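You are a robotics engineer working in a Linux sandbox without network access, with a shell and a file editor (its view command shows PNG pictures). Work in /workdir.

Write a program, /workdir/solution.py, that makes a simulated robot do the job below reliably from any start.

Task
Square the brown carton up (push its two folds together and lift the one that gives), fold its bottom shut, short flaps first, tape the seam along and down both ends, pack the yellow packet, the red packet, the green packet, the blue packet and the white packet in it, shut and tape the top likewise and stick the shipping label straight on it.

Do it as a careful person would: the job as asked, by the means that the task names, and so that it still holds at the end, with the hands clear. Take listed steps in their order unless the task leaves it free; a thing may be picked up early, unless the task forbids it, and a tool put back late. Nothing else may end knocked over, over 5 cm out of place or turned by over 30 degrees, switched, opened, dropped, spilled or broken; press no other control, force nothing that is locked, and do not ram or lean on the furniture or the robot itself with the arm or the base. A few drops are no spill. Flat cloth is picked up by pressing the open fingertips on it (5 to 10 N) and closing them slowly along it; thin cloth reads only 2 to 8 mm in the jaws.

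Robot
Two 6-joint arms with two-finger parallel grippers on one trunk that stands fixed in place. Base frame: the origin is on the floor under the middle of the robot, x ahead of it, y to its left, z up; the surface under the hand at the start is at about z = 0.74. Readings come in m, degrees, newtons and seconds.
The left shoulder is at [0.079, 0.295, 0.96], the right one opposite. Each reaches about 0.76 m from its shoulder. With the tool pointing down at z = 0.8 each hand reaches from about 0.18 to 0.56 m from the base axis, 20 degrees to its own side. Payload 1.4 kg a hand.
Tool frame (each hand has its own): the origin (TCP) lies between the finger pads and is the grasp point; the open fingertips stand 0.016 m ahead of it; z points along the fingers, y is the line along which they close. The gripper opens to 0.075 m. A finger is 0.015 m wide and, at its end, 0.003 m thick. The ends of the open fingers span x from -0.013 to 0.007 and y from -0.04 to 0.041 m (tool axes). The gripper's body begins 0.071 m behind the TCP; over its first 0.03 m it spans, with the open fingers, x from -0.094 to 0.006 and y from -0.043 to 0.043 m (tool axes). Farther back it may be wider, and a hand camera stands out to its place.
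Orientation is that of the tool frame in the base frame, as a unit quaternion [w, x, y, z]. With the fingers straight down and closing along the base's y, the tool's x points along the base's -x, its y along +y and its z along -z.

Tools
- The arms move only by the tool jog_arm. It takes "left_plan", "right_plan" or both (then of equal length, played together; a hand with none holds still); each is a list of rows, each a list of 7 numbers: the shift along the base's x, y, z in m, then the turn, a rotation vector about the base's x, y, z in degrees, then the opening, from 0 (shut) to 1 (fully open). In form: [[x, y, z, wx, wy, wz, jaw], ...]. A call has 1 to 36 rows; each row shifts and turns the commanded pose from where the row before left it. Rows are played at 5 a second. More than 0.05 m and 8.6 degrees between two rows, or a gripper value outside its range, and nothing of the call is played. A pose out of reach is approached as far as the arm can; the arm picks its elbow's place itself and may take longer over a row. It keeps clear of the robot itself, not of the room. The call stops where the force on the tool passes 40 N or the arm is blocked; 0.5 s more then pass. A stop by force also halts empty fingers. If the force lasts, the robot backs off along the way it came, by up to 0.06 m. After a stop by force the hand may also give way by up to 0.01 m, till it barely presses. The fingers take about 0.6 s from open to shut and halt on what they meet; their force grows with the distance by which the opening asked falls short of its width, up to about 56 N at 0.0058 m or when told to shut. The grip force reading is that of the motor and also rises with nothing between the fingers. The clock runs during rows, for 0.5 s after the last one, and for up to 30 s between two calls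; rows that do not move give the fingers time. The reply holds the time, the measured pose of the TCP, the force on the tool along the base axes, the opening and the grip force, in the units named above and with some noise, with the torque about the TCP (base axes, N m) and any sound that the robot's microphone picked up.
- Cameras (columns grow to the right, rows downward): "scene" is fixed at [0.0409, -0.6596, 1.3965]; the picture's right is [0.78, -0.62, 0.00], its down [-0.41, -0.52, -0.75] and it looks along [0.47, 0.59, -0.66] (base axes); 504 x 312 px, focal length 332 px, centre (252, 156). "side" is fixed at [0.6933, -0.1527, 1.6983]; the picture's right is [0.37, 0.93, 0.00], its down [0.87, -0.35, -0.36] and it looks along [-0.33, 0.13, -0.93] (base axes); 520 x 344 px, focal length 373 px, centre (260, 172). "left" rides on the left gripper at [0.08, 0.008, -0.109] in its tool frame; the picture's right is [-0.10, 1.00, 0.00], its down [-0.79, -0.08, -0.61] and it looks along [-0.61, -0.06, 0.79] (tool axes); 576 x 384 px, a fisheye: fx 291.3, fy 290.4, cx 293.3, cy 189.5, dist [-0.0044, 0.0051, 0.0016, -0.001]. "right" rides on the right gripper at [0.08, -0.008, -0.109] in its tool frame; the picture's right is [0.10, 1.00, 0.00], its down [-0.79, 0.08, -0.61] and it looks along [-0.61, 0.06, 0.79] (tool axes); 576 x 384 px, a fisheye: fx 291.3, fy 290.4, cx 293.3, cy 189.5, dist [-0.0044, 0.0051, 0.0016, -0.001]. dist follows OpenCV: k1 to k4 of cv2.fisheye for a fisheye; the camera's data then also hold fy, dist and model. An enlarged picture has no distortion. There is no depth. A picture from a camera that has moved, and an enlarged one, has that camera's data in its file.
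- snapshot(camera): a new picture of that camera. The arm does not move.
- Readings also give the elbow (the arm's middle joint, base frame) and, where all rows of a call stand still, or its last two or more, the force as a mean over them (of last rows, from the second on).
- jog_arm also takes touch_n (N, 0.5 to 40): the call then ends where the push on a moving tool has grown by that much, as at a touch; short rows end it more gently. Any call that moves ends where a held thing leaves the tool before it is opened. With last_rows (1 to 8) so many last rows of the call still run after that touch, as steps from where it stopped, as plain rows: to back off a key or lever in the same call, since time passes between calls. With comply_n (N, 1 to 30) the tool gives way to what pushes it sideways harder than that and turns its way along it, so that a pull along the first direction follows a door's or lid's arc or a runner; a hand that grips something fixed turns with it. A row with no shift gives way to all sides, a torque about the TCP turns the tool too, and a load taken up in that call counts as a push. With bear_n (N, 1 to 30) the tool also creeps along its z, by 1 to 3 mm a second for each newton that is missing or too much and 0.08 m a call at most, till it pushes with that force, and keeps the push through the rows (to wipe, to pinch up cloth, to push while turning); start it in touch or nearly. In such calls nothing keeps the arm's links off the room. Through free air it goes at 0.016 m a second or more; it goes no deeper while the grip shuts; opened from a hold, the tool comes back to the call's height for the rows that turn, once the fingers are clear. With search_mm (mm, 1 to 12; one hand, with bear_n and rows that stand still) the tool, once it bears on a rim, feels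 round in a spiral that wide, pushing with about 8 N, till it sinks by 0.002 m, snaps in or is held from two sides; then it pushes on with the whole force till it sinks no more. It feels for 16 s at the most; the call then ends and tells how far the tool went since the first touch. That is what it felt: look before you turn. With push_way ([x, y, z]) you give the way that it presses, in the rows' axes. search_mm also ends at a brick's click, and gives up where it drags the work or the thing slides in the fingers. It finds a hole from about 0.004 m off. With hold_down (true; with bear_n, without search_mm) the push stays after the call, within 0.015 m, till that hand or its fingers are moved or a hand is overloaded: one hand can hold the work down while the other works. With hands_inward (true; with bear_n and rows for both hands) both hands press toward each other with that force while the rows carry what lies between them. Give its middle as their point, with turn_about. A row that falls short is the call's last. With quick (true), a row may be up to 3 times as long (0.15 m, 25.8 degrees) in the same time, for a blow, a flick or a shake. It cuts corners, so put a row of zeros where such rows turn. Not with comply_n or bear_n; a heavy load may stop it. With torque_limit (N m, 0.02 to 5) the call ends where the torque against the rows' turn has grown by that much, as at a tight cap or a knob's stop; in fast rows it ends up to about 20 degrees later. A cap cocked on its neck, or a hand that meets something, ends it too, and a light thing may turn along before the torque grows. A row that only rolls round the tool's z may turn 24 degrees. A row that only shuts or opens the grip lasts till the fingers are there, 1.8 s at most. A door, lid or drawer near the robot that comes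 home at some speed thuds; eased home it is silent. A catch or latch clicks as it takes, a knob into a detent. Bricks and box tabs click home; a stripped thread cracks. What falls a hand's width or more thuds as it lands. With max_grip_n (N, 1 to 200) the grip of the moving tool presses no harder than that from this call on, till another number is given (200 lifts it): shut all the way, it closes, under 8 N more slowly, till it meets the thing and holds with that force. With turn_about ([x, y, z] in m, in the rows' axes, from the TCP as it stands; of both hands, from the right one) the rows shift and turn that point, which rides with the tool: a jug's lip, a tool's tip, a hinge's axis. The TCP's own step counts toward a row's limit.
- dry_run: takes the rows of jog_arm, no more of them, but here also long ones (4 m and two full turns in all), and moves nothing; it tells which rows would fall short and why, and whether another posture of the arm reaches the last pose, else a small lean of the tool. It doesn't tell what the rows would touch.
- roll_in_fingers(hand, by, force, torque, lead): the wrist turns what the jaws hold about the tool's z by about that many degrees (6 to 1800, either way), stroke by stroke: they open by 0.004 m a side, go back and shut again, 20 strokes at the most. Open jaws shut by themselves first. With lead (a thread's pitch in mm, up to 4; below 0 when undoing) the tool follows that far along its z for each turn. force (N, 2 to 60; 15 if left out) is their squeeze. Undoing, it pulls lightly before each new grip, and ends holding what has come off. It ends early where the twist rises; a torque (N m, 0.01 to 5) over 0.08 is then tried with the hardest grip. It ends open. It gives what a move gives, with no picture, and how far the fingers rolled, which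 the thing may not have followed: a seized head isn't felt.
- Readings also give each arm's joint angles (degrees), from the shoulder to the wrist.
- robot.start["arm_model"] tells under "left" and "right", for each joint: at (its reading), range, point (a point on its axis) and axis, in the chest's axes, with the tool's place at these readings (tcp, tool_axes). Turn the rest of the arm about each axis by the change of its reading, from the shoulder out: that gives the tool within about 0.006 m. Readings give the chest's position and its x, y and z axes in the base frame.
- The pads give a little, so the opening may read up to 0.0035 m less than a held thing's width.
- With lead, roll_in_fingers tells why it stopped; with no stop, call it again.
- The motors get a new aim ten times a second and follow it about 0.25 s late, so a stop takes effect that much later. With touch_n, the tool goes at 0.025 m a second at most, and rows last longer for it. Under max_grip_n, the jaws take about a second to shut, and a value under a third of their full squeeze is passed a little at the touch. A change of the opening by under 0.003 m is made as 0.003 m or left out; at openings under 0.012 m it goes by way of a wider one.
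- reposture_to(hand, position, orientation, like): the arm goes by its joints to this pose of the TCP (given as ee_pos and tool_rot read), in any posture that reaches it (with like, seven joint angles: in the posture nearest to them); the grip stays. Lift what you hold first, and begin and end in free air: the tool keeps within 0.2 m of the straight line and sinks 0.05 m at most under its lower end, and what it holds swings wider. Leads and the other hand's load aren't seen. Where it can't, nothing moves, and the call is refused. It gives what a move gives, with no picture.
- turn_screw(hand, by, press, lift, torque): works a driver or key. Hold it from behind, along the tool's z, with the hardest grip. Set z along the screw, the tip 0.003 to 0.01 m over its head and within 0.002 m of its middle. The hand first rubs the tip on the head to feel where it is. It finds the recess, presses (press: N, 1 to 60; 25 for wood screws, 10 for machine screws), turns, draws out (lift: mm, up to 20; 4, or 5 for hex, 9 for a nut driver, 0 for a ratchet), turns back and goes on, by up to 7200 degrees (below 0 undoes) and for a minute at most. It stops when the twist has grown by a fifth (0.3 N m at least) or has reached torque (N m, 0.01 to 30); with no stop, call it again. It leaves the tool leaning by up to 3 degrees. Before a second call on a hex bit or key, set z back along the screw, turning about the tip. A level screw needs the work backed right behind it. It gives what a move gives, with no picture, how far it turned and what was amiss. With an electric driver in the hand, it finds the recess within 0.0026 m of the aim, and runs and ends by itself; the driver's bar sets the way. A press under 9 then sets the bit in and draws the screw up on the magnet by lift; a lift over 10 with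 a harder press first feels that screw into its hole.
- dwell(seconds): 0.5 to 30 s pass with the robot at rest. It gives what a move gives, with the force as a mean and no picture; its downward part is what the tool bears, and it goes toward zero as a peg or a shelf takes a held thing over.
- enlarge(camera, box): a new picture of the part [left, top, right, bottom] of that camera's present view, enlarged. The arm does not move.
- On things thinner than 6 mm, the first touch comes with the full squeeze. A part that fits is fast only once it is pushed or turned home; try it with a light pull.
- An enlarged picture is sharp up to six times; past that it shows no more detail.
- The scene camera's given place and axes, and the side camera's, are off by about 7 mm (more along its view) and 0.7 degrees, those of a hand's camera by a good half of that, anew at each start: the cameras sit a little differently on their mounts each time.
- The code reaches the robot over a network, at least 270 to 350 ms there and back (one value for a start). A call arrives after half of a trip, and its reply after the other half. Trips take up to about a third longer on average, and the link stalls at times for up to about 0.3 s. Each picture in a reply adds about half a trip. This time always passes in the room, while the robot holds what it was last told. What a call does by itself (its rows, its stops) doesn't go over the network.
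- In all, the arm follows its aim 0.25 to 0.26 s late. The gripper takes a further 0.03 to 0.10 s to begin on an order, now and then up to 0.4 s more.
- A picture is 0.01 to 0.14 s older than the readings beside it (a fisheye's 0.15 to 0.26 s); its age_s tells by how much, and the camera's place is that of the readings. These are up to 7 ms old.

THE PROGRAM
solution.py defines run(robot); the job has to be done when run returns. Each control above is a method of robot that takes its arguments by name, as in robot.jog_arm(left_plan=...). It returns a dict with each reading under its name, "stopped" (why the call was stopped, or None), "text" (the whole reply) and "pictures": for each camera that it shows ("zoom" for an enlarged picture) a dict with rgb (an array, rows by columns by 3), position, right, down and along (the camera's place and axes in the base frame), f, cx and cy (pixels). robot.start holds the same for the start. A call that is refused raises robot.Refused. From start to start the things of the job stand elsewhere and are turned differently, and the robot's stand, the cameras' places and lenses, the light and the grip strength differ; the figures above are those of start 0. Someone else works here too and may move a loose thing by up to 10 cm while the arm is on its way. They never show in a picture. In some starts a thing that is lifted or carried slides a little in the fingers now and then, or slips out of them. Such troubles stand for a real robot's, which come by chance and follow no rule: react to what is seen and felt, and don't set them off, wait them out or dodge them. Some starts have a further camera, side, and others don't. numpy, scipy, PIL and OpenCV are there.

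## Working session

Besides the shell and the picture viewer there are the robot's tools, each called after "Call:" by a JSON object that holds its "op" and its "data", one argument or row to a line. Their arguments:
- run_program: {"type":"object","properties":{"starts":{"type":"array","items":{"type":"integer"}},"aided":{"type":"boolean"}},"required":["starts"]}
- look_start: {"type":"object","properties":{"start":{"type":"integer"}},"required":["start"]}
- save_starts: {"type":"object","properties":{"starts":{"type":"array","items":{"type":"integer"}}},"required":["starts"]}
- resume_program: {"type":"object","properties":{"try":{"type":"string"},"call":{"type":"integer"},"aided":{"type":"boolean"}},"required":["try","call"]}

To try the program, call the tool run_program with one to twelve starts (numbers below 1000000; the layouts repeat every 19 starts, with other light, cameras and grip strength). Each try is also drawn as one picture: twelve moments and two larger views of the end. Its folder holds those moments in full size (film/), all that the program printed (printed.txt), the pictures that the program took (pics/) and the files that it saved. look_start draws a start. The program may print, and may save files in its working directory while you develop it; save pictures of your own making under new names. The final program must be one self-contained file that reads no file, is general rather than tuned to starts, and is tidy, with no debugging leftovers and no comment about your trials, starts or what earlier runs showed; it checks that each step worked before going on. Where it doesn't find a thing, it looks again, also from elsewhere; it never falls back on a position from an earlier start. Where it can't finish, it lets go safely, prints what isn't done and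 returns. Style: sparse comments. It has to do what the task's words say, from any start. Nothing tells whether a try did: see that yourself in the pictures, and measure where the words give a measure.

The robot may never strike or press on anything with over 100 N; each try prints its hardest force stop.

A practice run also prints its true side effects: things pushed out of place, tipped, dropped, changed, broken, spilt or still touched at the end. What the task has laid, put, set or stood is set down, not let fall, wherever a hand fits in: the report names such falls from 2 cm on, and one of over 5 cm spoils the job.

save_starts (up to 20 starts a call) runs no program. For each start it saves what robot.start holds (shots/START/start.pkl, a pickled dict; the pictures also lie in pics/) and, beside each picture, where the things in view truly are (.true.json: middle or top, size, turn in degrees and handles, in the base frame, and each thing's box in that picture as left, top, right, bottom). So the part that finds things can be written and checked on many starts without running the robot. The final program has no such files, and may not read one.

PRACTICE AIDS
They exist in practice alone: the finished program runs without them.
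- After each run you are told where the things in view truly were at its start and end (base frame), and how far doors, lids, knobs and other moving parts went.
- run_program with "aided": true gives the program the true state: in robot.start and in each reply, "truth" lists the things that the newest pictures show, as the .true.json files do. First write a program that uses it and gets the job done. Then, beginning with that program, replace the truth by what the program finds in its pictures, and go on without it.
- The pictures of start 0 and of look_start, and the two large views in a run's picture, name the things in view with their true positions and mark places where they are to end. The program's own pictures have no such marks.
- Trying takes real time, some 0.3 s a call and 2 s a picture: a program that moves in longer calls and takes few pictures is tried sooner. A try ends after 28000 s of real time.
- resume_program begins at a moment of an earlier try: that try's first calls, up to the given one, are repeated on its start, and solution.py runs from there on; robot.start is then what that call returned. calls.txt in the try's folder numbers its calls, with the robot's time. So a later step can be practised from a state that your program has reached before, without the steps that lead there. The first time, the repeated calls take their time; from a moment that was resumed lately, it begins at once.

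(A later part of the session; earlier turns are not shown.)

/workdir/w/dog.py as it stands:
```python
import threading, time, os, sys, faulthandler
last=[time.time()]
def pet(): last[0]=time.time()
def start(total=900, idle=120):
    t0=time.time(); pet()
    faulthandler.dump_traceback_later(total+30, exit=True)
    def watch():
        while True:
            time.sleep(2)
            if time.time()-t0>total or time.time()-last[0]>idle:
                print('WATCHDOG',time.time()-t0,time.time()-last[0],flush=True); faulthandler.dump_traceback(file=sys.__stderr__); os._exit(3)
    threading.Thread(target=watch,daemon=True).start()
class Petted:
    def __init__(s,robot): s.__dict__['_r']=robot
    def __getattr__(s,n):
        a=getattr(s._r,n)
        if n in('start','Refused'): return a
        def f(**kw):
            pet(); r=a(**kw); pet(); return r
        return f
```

```bash
cd /workdir; cat w/dev0.py
```

```text
import sys, pickle, time, json
sys.path.insert(0,'/workdir/src')
from geo import *
import dog, re
np.set_printoptions(precision=4,suppress=True,linewidth=160)
START=pickle.load(open('/workdir/shots/0/start.pkl','rb'))
DOWN=tool(-Z,-X)
def rd(r,h):
    w,x,y,z=r[h+'_tool_rot']
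    return pose(r[h+'_ee_pos'],Rotation.from_quat([x,y,z,w]).as_matrix())
class Bot:
    def __init__(s,robot,limit=900,res=None):
        dog.start(limit); robot=dog.Petted(robot)
        s.robot=robot; s.r=robot.start
        if 'left_ee_pos' not in s.r: s.r=robot.dwell(seconds=0.5)
        am=robot.start.get('arm_model',START['arm_model'])
        s.chain={h:Chain(am[h],vec(0,0,.96)) for h in ('left','right')}
        s.cmd={h:rd(s.r,h) for h in ('left','right')}
        s.jaw={h:min(1,s.r[h+'_opening']/0.075) for h in ('left','right')}
        s.log=[]; s.n=0; s.states=[]
        if res:
            t=s.r['time_s']; s.states=[x for x in pickle.load(open('/workdir/runs/%s/state.pkl'%res,'rb')) if x[0]<=t+.01 or t==0]
            s.cmd,s.jaw=dict(s.states[-1][1]),dict(s.states[-1][2])
            if t==0:
                f=robot._r
                for h in s.cmd: f.c[h]=s.cmd[h]; f.q[h]=s.states[-1][3][h] if len(s.states[-1])>3 else anyik(s.chain[h],s.cmd[h])[0]
                s.r=f.rep()
    def T(s,h): return rd(s.r,h)
    def q(s,h): return np.array(s.r[h+'_joint angles'])[Chain.USED]
    def F(s,h): return np.array(s.r[h+'_ft_force'])
    def play(s,paths,jaw={},step=0.03,turn=7,hold=0,show=True,**kw):
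        # paths: hand -> list of poses
        hs=list(paths); n=len(paths[hs[0]]); rows={h:[] for h in hs}; cur={h:s.cmd[h] for h in hs}; seq={h:[] for h in hs}
        for h in hs: s.jaw[h]=jaw.get(h,s.jaw[h])
        for i in range(n):
            m=max(1,*[math.ceil(max(np.linalg.norm(paths[h][i][:3,3]-cur[h][:3,3])/step,angle(paths[h][i][:3,:3]@cur[h][:3,:3].T)/turn)-1e-6) for h in hs])
            for h in hs:
                A=cur[h]
                for k in range(1,m+1):
                    B=blend(A,paths[h][i],k/m)
                    rows[h].append([*map(float,B[:3,3]-cur[h][:3,3]),*map(float,np.degrees(logr(B[:3,:3]@cur[h][:3,:3].T))),float(s.jaw[h])]); cur[h]=B; seq[h].append(B)
        for h in hs:
            rows[h]+=[[0]*6+[float(s.jaw[h])]]*hold; seq[h]+=[cur[h]]*hold
        N=len(rows[hs[0]])
        for a in range(0,N,36):
            s.r=s.robot.jog_arm(**{h+'_plan':rows[h][a:a+36] for h in hs},**kw)
            if s.r['stopped']:
                print('STOP',s.r['stopped'])
                for h in hs: s.cmd[h]=s.T(h)
                break
            m=re.search(r'out of reach.*?row (\d+)',s.r['text'])
            if m:
                for h in hs: s.cmd[h]=s.T(h)
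                break
            for h in hs: s.cmd[h]=seq[h][min(a+35,N-1)]
        s.states.append((s.r['time_s'],dict(s.cmd),dict(s.jaw),{h:s.q(h) for h in s.cmd})); pickle.dump(s.states,open('state.pkl','wb'))
        for h in hs:
            if not s.r['stopped'] and 'out of reach' not in s.r['text']: s.log.append((h,s.cmd[h],s.q(h),s.F(h),np.array(s.r[h+'_wrist_torque'])))
        pickle.dump(s.log,open('ft.pkl','wb'))
        extra=[l[:170] for l in s.r['text'].split('\n') if not l.startswith(('stops so far','stopped in','left_','right_','time_s','chest','left joints allow','right joints allow'))]
        if extra and extra!=['']: print('   >>',extra)
        if show:
            for h in hs: s.show(h)
        return s.r
    def show(s,h):
        T=s.T(h)
        print('t%.0f %s p%s e%s er%.1f F%s o%.4f g%.0f q%s'%(s.r['time_s'],h[0],np.round(T[:3,3],3),np.round((T[:3,3]-s.cmd[h][:3,3])*1000,0),angle(T[:3,:3]@s.cmd[h][:3,:3].T),s.F(h),s.r[h+'_opening'],s.r[h+'_finger_force'],np.round(s.q(h)).astype(int)))
    def go(s,h,T,jaw=None,**kw):
        return s.play({h:T if isinstance(T,list) else [T]},{} if jaw is None else {h:jaw},**kw)
    def go2(s,L,R,**kw):
        return s.play({'left':L if isinstance(L,list) else [L],'right':R if isinstance(R,list) else [R]},**kw)
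    def rel(s,h,d,**kw): return s.go(h,shifted(s.cmd[h],np.array(d,float)),**kw)
    def snap(s,cam,name=None):
        r=s.robot.snapshot(camera=cam); p=r['pictures'][cam]; s.truth=r.get('truth')
        if name: cv2.imwrite(name+'.png',p['rgb'][...,::-1])
        return p
    def zoom(s,cam,box,name=None):
        r=s.robot.enlarge(camera=cam,box=[int(b) for b in box]); p=r['pictures']['zoom']; s.truth=r.get('truth')
        if name: cv2.imwrite(name+'.png',p['rgb'][...,::-1])
        return p
    def zoomat(s,cam,P,rad,name=None):
        if not hasattr(s,'cams'): s.cams={}
        if cam not in s.cams or cam in('left','right'): s.cams[cam]=Picture(s.snap(cam))
        c=s.cams[cam]; uv=c.project(P); r=rad/np.linalg.norm(P-c.T[:3,3])*c.f[0]
        return s.zoom(cam,[max(0,uv[0]-r*1.5),max(0,uv[1]-r),min(c.w,uv[0]+r*1.5),min(c.h,uv[1]+r)],name)
    def things(s,cams=('side','scene')):
        T={}
        for c in cams:
            s.snap(c)
            for t in s.truth: T[t['name'].replace('brown ','')]=t
        return T
    def carton(s,cams=('side','scene')):
        T=s.things(cams); c=T.get('carton',{})
        print('   carton',c.get('centre'),'yaw',c.get('yaw'),'tilt',c.get('tilt'),{k[7:].replace(' flap','').replace('bottom','B').replace('top','T'):t['now'] for k,t in sorted(T.items()) if k.startswith('carton ') and 'now' in t})
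        return T
OFF={0:{'left':vec(-.2,.3,-.3,.9,.1,-.2),'right':vec(-.6,.2,0,.4,-1.2,2.8)}}
def fix(b,h,T,n=0):
    c=b.chain[h]; q,m=c.ik(T,b.q(h),80)
    if m>.002: print('IK miss',h,round(m,3),q.round())
    return c.fk(q-OFF[n][h])
def true(b,h,n=0): return b.chain[h].fk(b.q(h)+OFF[n][h])
def tip(p,R): return pose(np.array(p,float)-R[:,2]*.016,R)
def clamp_pose(sg,u,half,gam,phi,ctr):
    # sg +1 right, -1 left; u carton long axis to the right; phi 0 forward .. 90 down
    v=np.cross(Z,u); a=v*math.cos(math.radians(phi))-Z*math.sin(math.radians(phi))
    z=-sg*u*math.cos(math.radians(gam))+a*math.sin(math.radians(gam))
    R=tool(z,-sg*u)
    return pose(ctr+sg*u*half-R@vec(.006,0,.016),R)
def anyik(ch,T,seeds=([0,30,90,30,90,0],[0,30,110,-40,60,80],[0,30,110,-40,120,-80],[0,40,90,0,40,100],[0,40,90,0,140,-100],[0,30,110,-40,60,-80],[0,30,110,-40,120,80])):
    best=None
    for s in seeds:
        q,m=ch.ik(T,np.array(s,float),60); sc=(m>.001,-ch.margin(q) if m<=.001 else m)
        if best is None or sc<best[0]: best=(sc,q,m)
    return best[1],best[2]
ROLLER=vec(.139,-.05,0)
def grip(tau,gx,flip=False,gz=0):
    t=math.radians(tau); s=-1 if flip else 1
    return pose(vec(gx,-.017,gz),tool(vec(math.sin(t),0,-math.cos(t)),-s*vec(math.cos(t),0,math.sin(t))))
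def gunat(p,drag,lean):
    # roller centre at p, upright, handle leaning toward drag by lean deg
    gz=np.cross(-Z,-drag); R=rot(np.cross(Z,drag),lean)@np.column_stack([-Z,-drag,gz])
    return pose(p-R@ROLLER,R)
def sounds(r): return [l for l in r['text'].split('\n') if 'ound' in l or 'heard' in l]

def truth_of(b,word,cams=('left','side','scene','right')):
    out={}
    for c in cams:
        b.snap(c)
        for t in b.truth or []:
            if any(w in t['name'] for w in word.split('|')): t.pop('box',None); out[t['name']]=t
    for t in out.values(): print('    ',t)
    return out
def lp(u,wall,gam,phi,sg=1):
    v=np.cross(Z,u); a=v*math.cos(math.radians(phi))-Z*math.sin(math.radians(phi))
    z=sg*u*math.cos(math.radians(gam))+a*math.sin(math.radians(gam))
    return tip(wall,tool(z,a))
def short(b,cams=('side','scene')):
    T={}
    for c in cams:
        b.snap(c)
        for t in b.truth or []: T[t['name'].replace('brown ','')]=t
    w={k[7:12].strip():t['centre'] for k,t in T.items() if k.endswith('wall')}
    c=T.get('carton',{})
    print('   C',c.get('centre'),c.get('yaw'),c.get('tilt'),w,{k[7:].replace(' flap','').replace(' bottom','B').replace(' top','T').replace(' wall','W'):round(t['now']) for k,t in sorted(T.items()) if k.startswith('carton ') and 'now' in t and abs(t['now'])>2})
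    return T
def fixq(b,h,T,n=0):
    c=b.chain[h]; q,m=c.ik(T,b.q(h),80)
    if m>.001: q,m=anyik(c,T)
    if m>.002: print('IK miss',h,round(m,3),q.round())
    return q-OFF[n][h]
def jgo(b,goals,n=12,**kw):
    P={}
    for h,T in goals.items():
        c=b.chain[h]; q1=fixq(b,h,T); q0=c.ik(b.cmd[h],b.q(h))[0]
        P[h]=[c.fk(q0+(q1-q0)*s) for s in np.linspace(0,1,n+1)[1:]]
    return b.play(P,**kw)
HAND=np.array([[x,y,z] for x,z in((0,.016),(-.094,-.055),(-.094,-.09),(.006,-.09)) for y in(-.043,.043)]+[[.097,0,-.11],[.097,0,-.13],[-.072,0,-.15]])
def lowest(ch,q):
    T,P,_=ch.frames(q); H=apply(T,HAND); i=H[:,2].argmin()
    return min((H[i,2],'hand%d'%i),(P[4,2]-.04,'J5'),(P[3,2]-.04,'J4'))
def rep(b,cams=('side','scene')):
    T={}
    for c in cams:
        b.snap(c)
        for t in b.truth or []: T[t['name'].replace('brown ','')]=t
    c=T.get('carton',{})
    print('   C',c.get('centre'),c.get('yaw'),c.get('tilt'),' '.join('%s=%.0f'%(k[7:].replace(' flap','').replace(' bottom','B').replace(' top','T').replace(' wall','W'),t['now']) for k,t in sorted(T.items()) if k.startswith('carton ') and 'now' in t and abs(t['now'])>2))
    return T
def near(ch,T,q0,at=vec(0,0,.016),keep=5,wo=.02,iters=60):
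    q=np.array(q0,float); goal=apply(T,at); lo,hi=ch.lo+keep,ch.hi-keep; q=np.clip(q,lo,hi)
    for _ in range(iters):
        F,pts,axes=ch.frames(q); p=apply(F,at)
        e=np.r_[goal-p,wo*cv2.Rodrigues(T[:3,:3]@F[:3,:3].T)[0].ravel()]
        J=np.vstack([np.cross(axes,p-pts).T,wo*axes.T]); free=np.ones(6,bool)
        for _ in range(3):
            Jf=J*free; d=np.degrees(np.linalg.solve(Jf.T@Jf+1e-6*np.eye(6),Jf.T@e))
            out=((q<=lo+1e-6)&(d<0))|((q>=hi-1e-6)&(d>0))
            if not out.any(): break
            free&=~out
        new=np.clip(q+d*min(1,15/(np.abs(d).max()+1e-9)),lo,hi)
        if np.abs(new-q).max()<.01: break
        q=new
    F=ch.fk(q)
    return q,np.linalg.norm(apply(F,at)-goal),angle(T[:3,:3]@F[:3,:3].T)
def soft(b,h,T,n=0):
    c=b.chain[h]; q,m,a=near(c,T,b.q(h),keep=7)
    if m>.003 or a>12: print('soft miss',h,round(m,3),round(a),q.round())
    return c.fk(q)
def gunrep(b,cams=('left','side','scene','right')):
    for c in cams:
        b.snap(c)
        for t in b.truth or []:
            if 'gun' in t['name']: t.pop('box',None); print('   G',c,t['centre'],t['yaw'],t['tilt'],t['foot_top_z'],t.get('handles')); return t
def settle(b,h,T,n=2,**kw):
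    # T true pose wanted; returns the correction (cmd = C applied to fix(T))
    for _ in range(n):
        A=true(b,h); dp=T[:3,3]-A[:3,3]; dR=T[:3,:3]@A[:3,:3].T
        b.go(h,pose(b.cmd[h][:3,3]+dp,dR@b.cmd[h][:3,:3]),hold=1,**kw)
    F=fix(b,h,T); return b.cmd[h][:3,3]-F[:3,3], b.cmd[h][:3,:3]@F[:3,:3].T
class Tp:
    def __init__(s,b,c,yaw,dp=vec(.003,-.003,.02),dR=None):
        s.b=b; s.c=c; s.u=level(yaw); s.v=np.cross(Z,s.u); s.gf=grip(5,-.042,True,gz=-.007)
    def K(s,a,h,l,fn=0,fd=0,w=0):
        # fn: force toward drag (N), fd: force down; gravity and load by joint compliance
        b=s.b; ch=b.chain['right']; G=gunat(s.c+s.u*a+Z*h+s.v*w,-s.u,l); q,m=ch.ik(G@s.gf,b.q('right'),80)
        if m>.002: print('IK miss',m,q.round())
        T,pts,ax=ch.frames(q); tau=np.zeros(6)
        for p,f in((apply(G,ROLLER),-s.u*fn-Z*fd),(apply(G,vec(.02,0,0)),Z*4.7)):
            tau+=np.cross(ax,p-pts)@f
        return ch.fk(q-OFF[0]['right']+tau/KQ)
    def st(s,n=None,at=0):
        b=s.b; T=true(b,'right')@inv(s.gf); p=apply(T,ROLLER)-s.c
        print('   roller',np.round([p@s.u,p@s.v,p[2]],4),'lean %.1f'%math.degrees(math.asin(T[:3,0]@s.u)),'tq',b.r['right_wrist_torque'],'Fl',b.F('left')); rep(b)
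        if n: b.zoomat('scene',s.c+s.u*at,.13,n)
KQ=vec(1.8,4,4,.33,.19,.2)
def load(b,h,T,f,p=None,q0=None):
    ch=b.chain[h]; q,m=ch.ik(T,b.q(h) if q0 is None else q0,80)
    if m>.002: print('IK miss',h,m,q.round())
    T,pts,ax=ch.frames(q); p=apply(T,vec(0,0,.016)) if p is None else p
    return ch.fk(q-OFF[0][h]+np.cross(ax,p-pts)@f/KQ)
def jq(b,h,qs,n=8,**kw):
    c=b.chain[h]; q0=c.ik(b.cmd[h],b.q(h))[0]; P=[]
    for q1 in qs:
        q1=np.array(q1,float); P+=[c.fk(q0+(q1-q0)*s) for s in np.linspace(0,1,n+1)[1:]]; q0=q1
    return b.go(h,P,**kw)
tn=lambda a: math.tan(math.radians(a)); sn=lambda a: math.sin(math.radians(a)); cs=lambda a: math.cos(math.radians(a))
def cpose(b,c0,yaw0):
    T=rep(b); W={k[7:12].strip():np.array(t['centre']) for k,t in T.items() if k.endswith('wall')}
    if 'carton' in T: W['front']=np.array(T['carton']['centre'])
    if b.r['time_s']==0: return c0,yaw0
    if len(W)<4:
        yaw=T['carton']['yaw']; c=W['front']+np.cross(Z,level(yaw))*.0865*np.sign(np.cross(Z,level(yaw))@(c0-W['front'])); print('   pose~',c.round(4),yaw); return vec(c[0],c[1],c0[2]),yaw
    c=sum(W.values())/4; d=W['right']-W['left']; yaw=yaw0+wrap(heading(d)-yaw0,180)
    print('   pose',c.round(4),round(yaw,1)); return vec(c[0],c[1],c0[2]),yaw
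def flaps(b,c,yaw,tag='a'):
    u=level(yaw); v=np.cross(Z,u); SG={'left':-1,'right':1}
    b.jaw={'left':0,'right':0}
    def P(h,a,w,z,t,fw,x): return fix(b,h,soft(b,h,tip(c+u*a+v*w+Z*z,rot(u,fw)@tool(-Z+u*tn(t),x))))
    def S(h,th,r=.06): return P(h,SG[h]*(.126-r*sn(th)),-.025,r*cs(th),-SG[h]*(30-15*max(0,th)/120),15*(h=='right'),-v)
    def both(f,args,**kw): b.play({h:[f(h,*a) for a in args] for h in SG},**kw)
    Q=lambda h,a,z,t:P(h,SG[h]*a,-.025,z,-SG[h]*t,20*(h=='right'),-v)
    G={}
    for h in SG:
        T=tip(c+u*SG[h]*.17-v*.025+Z*.07,rot(u,20*(h=='right'))@tool(-Z-SG[h]*u*tn(25),-v)); G[h]=b.chain[h].fk(near(b.chain[h],T,vec(60,10,100,40,90,90) if h=='left' else vec(0,30,70,70,80,-40),keep=7)[0])
    jgo(b,G)
    both(S,[(-15,.065)])
    both(S,[(t,) for t in range(0,121,15)],step=.01); rep(b)
    both(Q,[(.075,.03,20),(.09,.11,25)],step=.02); c,yaw=cpose(b,c,yaw); u=level(yaw); v=np.cross(Z,u)
    H=lambda a,w,z,t=35,fw=25: P('right',a,w,z,-t,fw,-u)
    def G(sg,phi,back=0,off=0):
        hinge=c+sg*v*.0865; R=tool(-Z+u*tn(62),-u); return about(hinge,u,sg*phi)@pose(hinge-u*.097+Z*.062-R[:,2]*back+sg*v*off,R)
    N=lambda *a: fix(b,'left',G(-1,*a)); F=lambda *a: fix(b,'left',G(1,*a))
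    b.go('left',shifted(b.cmd['left'],-u*.1),show=False)
    jgo(b,{'left':G(-1,0,.07)},jaw={'left':.55})
    b.go2([N(0,.07),N(0,.05)],[H(.03,0,.12,25,30),H(-.06,.03,.11,30,30)])
    b.go2([N(0,.02),N(0)],[H(-.06,.035,.04),H(-.06,.035,-.014)],step=.015)
    b.go('left',N(0),jaw=0,hold=5,max_grip_n=15); rep(b); b.zoomat('side',c,.2,tag+'0')
    b.go('left',[N(p) for p in(15,30,45)],turn=5); rep(b)
    b.go2([N(55),N(65),N(73)],[H(-.055,.045,.01),H(-.04,.045,.05),H(.06,0,.10,25,30)]); rep(b)
    b.go('right',[H(.075,-.035,.06,15,20),H(.075,-.035,.026,15,20)]); rep(b)
    b.go('left',[N(73,0,.002),N(70,0,.006),N(66,0,.008)],jaw=.5,hold=2); b.go('left',N(66,.07,.008)); rep(b)
    b.go('right',H(.075,-.04,-.006,15,20),step=.01); c,yaw=cpose(b,c,yaw); u=level(yaw); v=np.cross(Z,u); b.zoomat('side',c,.2,tag+'1')
    jgo(b,{'left':G(1,0,.07)},jaw={'left':.55})
    b.go('left',[F(0,.02),F(0)],step=.015,show=False)
    b.go('left',F(0),jaw=0,hold=5,max_grip_n=15); rep(b)
    b.go('left',[F(p) for p in(10,20,40,60,80)],turn=5); rep(b); b.zoomat('side',c,.2,tag+'2')
    b.go('left',[F(60),F(42)],turn=6); b.go('left',F(42),jaw=.55,hold=3); c,yaw=cpose(b,c,yaw); u=level(yaw); v=np.cross(Z,u)
    b.go('left',F(42,.07),show=False)
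    L=lambda a,w,z: P('left',a,w,z,28,0,-u)
    b.go('left',[L(-.085,.012,.085)],jaw=1)
    b.go('left',[L(-.085,.01,.04),L(-.085,0,-.006)],step=.012); rep(b)
    b.go('right',[H(.1,-.03,.06,15,20),H(.18,0,.09,0,25)]); b.zoomat('side',c,.2,tag+'3')
    return cpose(b,c,yaw)
def standup(b,c,yaw,c1,yaw1,far=.1355,psi=60):
    dep=far+.0505
    u0=level(yaw); p0=vec(c[0],c[1],.74)+np.cross(Z,u0)*far; p1=vec(c1[0],c1[1],.74)-np.cross(Z,level(yaw1))*.088
    def G(th,bend,back=0,dz=0,entry=False):
        k=th/90; u=level(yaw+(yaw1-yaw)*k*k); v=np.cross(Z,u); piv=p0+(p1-p0)*k; hinge=piv-v*dep+Z*.175
        M=about(piv,u,-th); p=hinge-v*.068-u*.045; z=v*cs(psi)+u*sn(psi)
        T=M@about(p if entry else hinge,u,-bend)@pose(p,tool(z,np.cross(Z,z)))
        return shifted(T,-T[:3,2]*back+Z*dz)
    jgo(b,{'left':G(0,15,.11,dz=.08,entry=True),'right':pose(vec(.3,-.5,.98),DOWN)},jaw={'left':.55})
    b.go('left',[fix(b,'left',G(0,12,.1,entry=True))])
    b.go('left',fix(b,'left',G(0,12,entry=True)),step=.015); rep(b)
    b.go('left',b.cmd['left'],0,hold=6,max_grip_n=25)
    for ths in(range(0,46,5),range(50,91,5)):
        b.go('left',[fix(b,'left',G(t,15*(1-t/90))) for t in ths],step=.015); rep(b)
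    b.go('left',b.cmd['left'],.45,hold=4)
    b.go('left',fix(b,'left',G(90,0,.03,dz=.05)),step=.01)
from arm import Arm
AR={h:Arm(h,START['arm_model'][h],np.array(START['chest position'])) for h in('left','right')}
def getgun(b,gf,G=pose(vec(.34,-.472,.769),rot(Z,5))):
    F=lambda T:fix(b,'right',T)
    g=grip(30,-.052,gz=-.004); G2=about(apply(G,vec(.035,.009,0)),Z,35)@G
    b.go('right',F(pose(vec(.33,-.46,1.0),DOWN)),.7,show=False)
    b.go('right',F(shifted(G@g,-(G@g)[:3,2]*.06)),step=.03,show=False); b.go('right',F(G@g),step=.01,hold=1)
    b.go('right',b.cmd['right'],0,hold=4,max_grip_n=200)
    b.go('right',[F(shifted(G@g,Z*.02)),F(shifted(G2@g,Z*.02)),F(shifted(G2@g,Z*.004))],step=.01,turn=5,hold=1)
    b.go('right',b.cmd['right'],.7,hold=3,show=False)
    b.go('right',F(shifted(G2@g,Z*.10)),step=.03,show=False); t=gunrep(b)
    if t: G2=pose(vec(*t['centre']),rot(Z,t['yaw']))
    jgo(b,{'right':shifted(G2@gf,Z*.10)},n=24)
    b.go('right',F(shifted(G2@gf,Z*.04)),step=.03,show=False); b.go('right',F(shifted(G2@gf,Z*.002)),step=.01,hold=1)
    b.go('right',b.cmd['right'],0,hold=4)
    b.go('right',F(shifted(G2@gf,Z*.05)),step=.01); gunrep(b)
    b.go('right',F(shifted(G2@gf,Z*.2)),step=.02)
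    return G2
def sidehold(b,c,u,a=-.036,w=.065):
    v=np.cross(Z,u); d=unit(u*.34-v*.94)
    def Lp(h,f):
        T=tip(c+u*a+v*w+Z*h,tool(-Z+d*tn(27),d)); return load(b,'left',T,-Z*f,q0=AR['left'].ik(T)[0])
    return Lp
def tape1(b,t):
    K=t.K; st=t.st; c,u=t.c,t.u
    T=gunat(c+u*.20,-u,0)@t.gf; jq(b,'right',[AR['right'].ik(shifted(T,Z*.02))[0]],n=20,turn=6); gunrep(b)
    b.go('right',[K(.17,-.052,0),K(.14,-.052,0)],step=.012); st()
    b.go('right',[K(.136,-.052,0,6)],turn=3,hold=1); st()
    b.go('right',[K(.136,-.02,0,6,-1),K(.136,.0,0,5,-1),K(.132,.018,0,2,0)],step=.008,turn=3); st()
    b.go('right',[K(.118,.02,0,0,0),K(.116,.014,0,0,7)],step=.008,turn=3); st()
    b.go('right',[K(.03,.014,3,1,7)],step=.008,turn=3); st('b0',.05)
    b.go('left',pose(b.cmd['left'][:3,3]-b.cmd['left'][:3,2]*.04,b.cmd['left'][:3,:3]),show=False)
    Lp=sidehold(b,c,u); jq(b,'left',[AR['left'].ik(Lp(.035,0))[0]],n=16,jaw=0)
    b.go('left',[Lp(0,0),Lp(0,10)],step=.012,turn=3); st()
    b.go('right',[K(.03-.14*s,.014,3+45*s,1,7) for s in np.linspace(0,1,15)],step=.03,turn=4); st('b1')
def tape2(b,t):
    K=t.K; st=t.st; c,u=t.c,t.u
    b.go('right',[K(-.122-.014*cs(p),.014*sn(p),48,-5*cs(p),7*sn(p)) for p in(90,60,30,0)],step=.008,turn=3); st()
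    b.go('right',[K(-.136,-.052,48,-5)],step=.008,turn=3); st('b2',-.1); b.zoomat('side',c-u*.15,.2,'b3')
def putgun(b,G2,gf):
    F=lambda T:fix(b,'right',T)
    jq(b,'right',[AR['right'].ik(shifted(G2@gf,Z*.2))[0]],n=20,turn=6)
    b.go('right',F(shifted(G2@gf,Z*.04)),step=.02,show=False); b.go('right',F(shifted(G2@gf,Z*.001)),step=.008,hold=1); gunrep(b)
    b.go('right',b.cmd['right'],.7,hold=3,show=False)
    b.go('right',F(shifted(G2@gf,Z*.12)),step=.03,show=False); gunrep(b)
def padpose(P,u,s,tilt,fw,cam=-1,half=.1238):
    v=np.cross(Z,u); R=rot(u,fw)@tool(-Z-s*u*tn(tilt),cam*v); y=R[:,1]*np.sign(R[:,1]@u)*s
    return pose(P+s*u*half-R[:,2]*.014-y*.0375,R)
def cmdof(h,T,p=None,f=None):
    q,m=AR[h].ik(T)
    if m<3: print('miss',h,round(float(m)),q.round())
    return AR[h].fk(q-OFF[0][h]+(0 if f is None else AR[h].give(q,p,f)))
def play2(b,L,**kw): return b.play({h:[x[h] for x in L] for h in('left','right')},**kw)
def jq2(b,H,n=12,**kw):
    P={}
    for h in H:
        q0=AR[h].ik(b.cmd[h])[0]; q1=AR[h].ik(H[h])[0]; P[h]=[AR[h].fk(q0+(q1-q0)*s) for s in np.linspace(0,1,n+1)[1:]]
    return b.play(P,**kw)
def sandwich(b,c,yaw,c1,yaw1,z,zup):
    def sand(c,yaw,half,z):
        u=level(yaw); v=np.cross(Z,u); p=vec(c[0],c[1],z); R=next((R for R in (tool(-Z-u*tn(t),-u) for t in range(8,-30,-2)) if AR['right'].ik(pose(p+u*half-R@vec(.006,0,.016),R))[1]>7))
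        return dict(left=cmdof('left',tip(p-u*(half+.003),tool(-Z+u*.7,-v))),right=cmdof('right',pose(p+u*half-R@vec(.006,0,.016),R)))
    jq2(b,sand(c,yaw,.155,zup),jaw={'left':0,'right':1}); play2(b,[sand(c,yaw,.15,z),sand(c,yaw,.135,z)],show=False); play2(b,[sand(c,yaw,.121,z)],step=.008)
    play2(b,[sand(c+s*(c1-c),yaw+(yaw1-yaw)*s,.121,z) for s in np.linspace(0,1,12)],hold=1)
    play2(b,[sand(c1,yaw1,.15,z),sand(c1,yaw1,.155,zup)],step=.02,show=False)

def pack(b,c,yaw,name,a,w,beta,e,layer=0,force=8,tag=None):
    u=level(yaw); v=np.cross(Z,u); T=b.things(('side','scene'))[name+' packet']; p=np.array(T['centre']); best=None
    g=pose(vec(-e,0,.017),rot(Y,-beta)@tool(-Z,X)@np.eye(3))
    g=pose(vec(-e,0,.013),tool(-Z-X*tn(beta),X))
    for k in(0,180):
        G=pose(p,rot(Z,T['yaw']+k))@g; q,m=AR['left'].ik(G); sc=min(m,1000*trunk_gap(AR['left'].balls(q)[2:]))
        if best is None or sc>best[0]: best=(sc,G)
    G=best[1]; print(name,'score',best[0])
    C=lambda T:cmdof('left',T)
    jq2(b,{'left':C(shifted(G,Z*.12))},jaw={'left':.95},show=False); b.go('left',C(shifted(G,Z*.04)),show=False); b.go('left',C(G),step=.012,hold=1)
    b.go('left',b.cmd['left'],0,hold=7,max_grip_n=force)
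    b.go('left',C(shifted(G,Z*.20)),step=.03)
    sg=np.sign(w); Pk=about(vec(c[0],c[1],.747+.034*layer)+u*a+v*(w+sg*.025),u,sg*-8*0)@pose(vec(c[0],c[1],.747+.017+.034*layer)+u*a+v*w,rot(u,sg*8)@rot(Z,yaw+180))
    D=shifted(Pk@g,Z*(.004 if w else .001))
    jq2(b,{'left':C(pose(vec(*D[:2,3],.98),D[:3,:3]))},n=16)
    b.go('left',[C(shifted(D,Z*.06))],step=.025,show=False); b.go('left',[C(D)],step=.012,hold=1); rep(b)
    if tag: b.zoomat('side',c,.2,tag); b.snap('left',tag+'h')
    b.go('left',b.cmd['left'],.78,hold=3,show=False)
    b.go('left',C(pose(vec(*D[:2,3],.95),D[:3,:3])),step=.025,show=False)
    T=b.things(('side','left')).get(name+' packet'); 
    if T: d=np.array(T['centre'])-c; print('   placed',round(d@u,3),round(d@v,3),T['centre'][2],T['yaw'],T['tilt'])
from arm import trunk_gap
```

```bash
cd /workdir; cat src/geo.py src/arm.py
```

```text
import math

import cv2
import numpy as np
from scipy.optimize import least_squares
from scipy.spatial.transform import Rotation

X, Y, Z = np.eye(3)


def vec(*a):
    return np.array(a, float)


def unit(v):
    v = np.asarray(v, float)
    return v / (np.linalg.norm(v) + 1e-12)


def rotv(v):
    return cv2.Rodrigues(np.asarray(v, float))[0]


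def rot(axis, deg):
    return rotv(unit(axis) * math.radians(deg))


def logr(R):
    return Rotation.from_matrix(R).as_rotvec()


def angle(R):
    return math.degrees(math.acos(min(1.0, max(-1.0, (np.trace(R) - 1) / 2))))


def pose(p=(0, 0, 0), R=np.eye(3)):
    T = np.eye(4)
    T[:3, :3] = R
    T[:3, 3] = p
    return T


def inv(T):
    R = T[:3, :3].T
    return pose(-R @ T[:3, 3], R)


def apply(T, P):
    return np.asarray(P, float) @ T[:3, :3].T + T[:3, 3]


def about(point, axis, deg):
    R = rot(axis, deg)
    return pose(point - R @ point, R)


def shifted(T, d):
    return pose(T[:3, 3] + d, T[:3, :3])


def tool(z, x):
    """Orientation with the fingers along z and the camera side as near to x as can be."""
    z = unit(z)
    x = unit(x - np.dot(x, z) * z)
    return np.column_stack([x, np.cross(z, x), z])


def blend(A, B, s):
    w = logr(B[:3, :3] @ A[:3, :3].T)
    return pose(A[:3, 3] + s * (B[:3, 3] - A[:3, 3]), rotv(s * w) @ A[:3, :3])


def wrap(a, period=360.0):
    return (a + period / 2) % period - period / 2


def heading(v):
    return math.degrees(math.atan2(v[1], v[0]))


def level(deg):
    return vec(math.cos(math.radians(deg)), math.sin(math.radians(deg)), 0)


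class Chain:
    """Kinematics of one arm, in the base frame, over its six moving joints."""
    USED = [0, 1, 3, 4, 5, 6]

    def __init__(self, model, chest):
        u = self.USED
        self.at = np.array(model['at'])[u]
        self.lo, self.hi = np.array(model['range'])[u].T
        self.point = np.array(model['point'])[u] + chest
        self.axis = np.array([unit(a) for a in np.array(model['axis'])[u]])
        U, _, V = np.linalg.svd(np.array(model['tool_axes']).T)
        self.home = pose(np.array(model['tcp']) + chest, U @ V)

    def frames(self, q):
        R, t = np.eye(3), np.zeros(3)
        pts, axes = np.empty((6, 3)), np.empty((6, 3))
        for i, d in enumerate(np.radians(q - self.at)):
            pts[i], axes[i] = R @ self.point[i] + t, R @ self.axis[i]
            R = R @ rotv(self.axis[i] * d)
            t = pts[i] - R @ self.point[i]
        return pose(t, R) @ self.home, pts, axes

    def fk(self, q):
        return self.frames(q)[0]

    def ik(self, T, q0, iters=40):
        """Joint angles for T near q0, and the miss (m, with 0.2 m counted for a radian)."""
        q = np.array(q0, float)
        for _ in range(iters):
            F, pts, axes = self.frames(q)
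            e = np.r_[T[:3, 3] - F[:3, 3], 0.2 * cv2.Rodrigues(T[:3, :3] @ F[:3, :3].T)[0].ravel()]
            miss = np.linalg.norm(e)
            if miss < 2e-4:
                break
            J = np.vstack([np.cross(axes, F[:3, 3] - pts).T, 0.2 * axes.T])
            d = np.degrees(np.linalg.solve(J.T @ J + 1e-4 * np.eye(6), J.T @ e))
            new = np.clip(q + d * min(1, 25 / (np.abs(d).max() + 1e-9)), self.lo, self.hi)
            if np.abs(new - q).max() < 0.01:
                break
            q = new
        return q, miss

    def margin(self, q):
        return float(np.minimum(q - self.lo, self.hi - q).min())


class Picture:
    """An image with its camera; T is the camera's pose (x right, y down, z along)."""

    def __init__(self, p):
        self.rgb = np.ascontiguousarray(p['rgb'])
        self.h, self.w = self.rgb.shape[:2]
        U, _, V = np.linalg.svd(np.column_stack([p['right'], p['down'], p['along']]))
        self.T = pose(p['position'], U @ V)
        self.f = vec(p['f'], p.get('fy', p['f']))
        self.c = vec(p['cx'], p['cy']) - 0.5
        self.k = np.array(p['dist']) if p.get('model') == 'fisheye' else None

    def _bend(self, th):
        t2 = th * th
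        return th * (1 + t2 * (self.k[0] + t2 * (self.k[1] + t2 * (self.k[2] + t2 * self.k[3]))))

    def pixels(self, C):
        if self.k is None:
            return C[..., :2] / np.maximum(C[..., 2:], 1e-3) * self.f + self.c
        r = np.hypot(C[..., 0], C[..., 1]) + 1e-12
        th = np.minimum(np.arctan2(r, C[..., 2]), 1.6)
        return C[..., :2] * (self._bend(th) / r)[..., None] * self.f + self.c

    def project(self, P, T=None):
        T = self.T if T is None else T
        return self.pixels((np.asarray(P, float) - T[:3, 3]) @ T[:3, :3])

    def rays(self, uv):
        m = (np.asarray(uv, float) - self.c) / self.f
        if self.k is None:
            d = np.concatenate([m, np.ones_like(m[..., :1])], -1)
            d /= np.linalg.norm(d, axis=-1, keepdims=True)
        else:
            r = np.hypot(m[..., 0], m[..., 1]) + 1e-12
            th = r.copy()
            for _ in range(5):
                th += r - self._bend(th)
            d = np.concatenate([m * (np.sin(th) / r)[..., None], np.cos(th)[..., None]], -1)
        return d @ self.T[:3, :3].T

    def on_plane(self, uv, point, normal=Z):
        d, o = self.rays(uv), self.T[:3, 3]
        return o + d * (np.dot(point - o, normal) / (d @ normal))[..., None]
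from geo import *

UPPER, FORE, RISE, WRIST = 0.264, 0.245, 0.06, 0.074
TCP_FROM_WRIST = vec(0.044, 0, 0.1664)
STIFFNESS = vec(1.8, 4, 4, 0.33, 0.19, 0.2)
HAND_BALLS = np.array([
    [0, 0, 0.008, 0.008], [-0.008, 0, -0.01, 0.016], [-0.02, 0, -0.035, 0.03],
    [-0.02, 0.025, -0.07, 0.03], [-0.02, -0.025, -0.07, 0.03], [-0.07, 0.025, -0.07, 0.028],
    [-0.07, -0.025, -0.07, 0.028], [-0.044, 0, -0.11, 0.033], [-0.044, 0, -0.145, 0.036],
    [0.02, 0, -0.12, 0.01], [0.05, 0, -0.12, 0.01], [0.085, 0, -0.12, 0.017]])


def dot(a, b):
    return np.sum(a * b, -1)


class Arm:
    """Kinematics of one arm; poses and joint sets may be stacked."""
    USED = [0, 1, 3, 4, 5, 6]

    def __init__(self, side, model, chest):
        self.s = 1 if side == 'right' else -1
        self.lo, self.hi = np.array(model['range'])[self.USED].T
        self.base = np.array(model['point'][0]) * (1, 1, 0) + chest

    def frames(self, q):
        """Tool pose, a point on each joint and each joint's axis."""
        a = np.radians(np.asarray(q, float))[..., None]
        s, turn = self.s, self.s * a[..., 0, :]
        out, side = X * np.cos(turn) + Y * np.sin(turn), Y * np.cos(turn) - X * np.sin(turn)

        def ahead(pitch):
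            return out * np.cos(pitch) - Z * np.sin(pitch)

        p1 = a[..., 1, :] - np.pi / 2
        p2 = p1 + a[..., 2, :]
        p3 = p2 + a[..., 3, :]
        shoulder = self.base + 0.02 * out
        elbow = shoulder + UPPER * ahead(p1)
        knuckle = elbow + FORE * ahead(p2) + RISE * ahead(p2 - np.pi / 2)
        wrist = knuckle + WRIST * ahead(p3)
        x0 = ahead(p3 + np.pi / 2)
        z = ahead(p3) * np.sin(a[..., 4, :]) + s * side * np.cos(a[..., 4, :])
        x = x0 * np.cos(a[..., 5, :]) + s * np.cross(z, x0) * np.sin(a[..., 5, :])
        T = np.zeros(out.shape[:-1] + (4, 4))
        T[..., :3, :3] = np.stack([x, np.cross(z, x), z], -1)
        T[..., :3, 3] = wrist + T[..., :3, :3] @ TCP_FROM_WRIST
        T[..., 3, 3] = 1
        pts = np.stack([self.base + 0 * out, shoulder, elbow, knuckle, wrist, wrist], -2)
        return T, pts, np.stack([s * Z + 0 * out, side, side, side, s * x0, s * z], -2)

    def fk(self, q):
        return self.frames(q)[0]

    def ik(self, T):
        """Joint angles for T, and the degrees left to the nearest limit (below 0: out of reach)."""
        T = np.asarray(T)
        x, z = T[..., :3, 0], T[..., :3, 2]
        w = T[..., :3, 3] - T[..., :3, :3] @ TCP_FROM_WRIST - self.base
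        turn = np.arctan2(w[..., 1], w[..., 0])
        out = X * np.cos(turn)[..., None] + Y * np.sin(turn)[..., None]
        pitch = np.arctan2(-z[..., 2], dot(z, out))
        x0 = -out * np.sin(pitch)[..., None] - Z * np.cos(pitch)[..., None]
        r = dot(w, out) - 0.02 - WRIST * np.cos(pitch)
        h = w[..., 2] + WRIST * np.sin(pitch)
        fore, kink = math.hypot(FORE, RISE), math.atan2(RISE, FORE)
        c = (r * r + h * h - UPPER ** 2 - fore ** 2) / (2 * UPPER * fore)
        bend = np.arccos(np.clip(c, -1, 1))
        j2 = np.arctan2(r, h) - np.arctan2(fore * np.sin(bend), UPPER + fore * np.cos(bend))
        j3 = bend + kink
        q = np.degrees(np.stack([
            self.s * turn, j2, j3, wrap(pitch - j2 - j3 + np.pi / 2, 2 * np.pi),
            np.arccos(np.clip(self.s * dot(z, np.cross(Z, out)), -1, 1)),
            self.s * np.arctan2(dot(np.cross(x0, x), z), dot(x0, x))], -1))
        return q, np.minimum(self.margin(q), (0.97 - c) * 150)

    def margin(self, q):
        return np.minimum(q - self.lo, self.hi - q).min(-1)

    def give(self, q, point, force):
        """How far (degrees) the command has to lead q to exert this force at this point."""
        _, pts, axes = self.frames(q)
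        lever = np.asarray(point)[..., None, :] - pts
        return dot(np.cross(axes, lever), np.asarray(force)[..., None, :]) / STIFFNESS

    def balls(self, q):
        """Spheres (x, y, z, radius) that cover the arm; the hand's come last."""
        T, p, axes = self.frames(q)
        parts = []
        for a, b, radius, n in ((p[..., 1, :], p[..., 2, :], 0.042, 6), (p[..., 2, :], p[..., 3, :], 0.04, 7),
                                (p[..., 4, :] - 0.04 * axes[..., 4, :], p[..., 4, :] + 0.04 * axes[..., 4, :], 0.037, 3)):
            line = a[..., None, :] + np.linspace(0, 1, n)[:, None] * (b - a)[..., None, :]
            parts.append(np.concatenate([line, np.full(line.shape[:-1] + (1,), radius)], -1))
        return np.concatenate(parts + [carried(T, HAND_BALLS)], -2)


def carried(T, balls):
    p = balls[:, :3] @ np.swapaxes(T[..., :3, :3], -1, -2) + T[..., None, :3, 3]
    return np.concatenate([p, np.broadcast_to(balls[:, 3:], p.shape[:-1] + (1,))], -1)


def gap(A, B):
    d = np.linalg.norm(A[..., :, None, :3] - B[..., None, :, :3], axis=-1)
    return (d - A[..., :, None, 3] - B[..., None, :, 3]).min((-1, -2))


def trunk_gap(B):
    """Clearance from the trunk's pole and from the shelf that the arms stand on."""
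    pole = np.hypot(B[..., 0], B[..., 1]) - 0.025
    shelf = np.hypot(np.maximum(B[..., 0] - 0.14, 0), np.maximum(B[..., 2] - 0.86, 0))
    return (np.minimum(pole, shelf) - B[..., 3]).min(-1)
```

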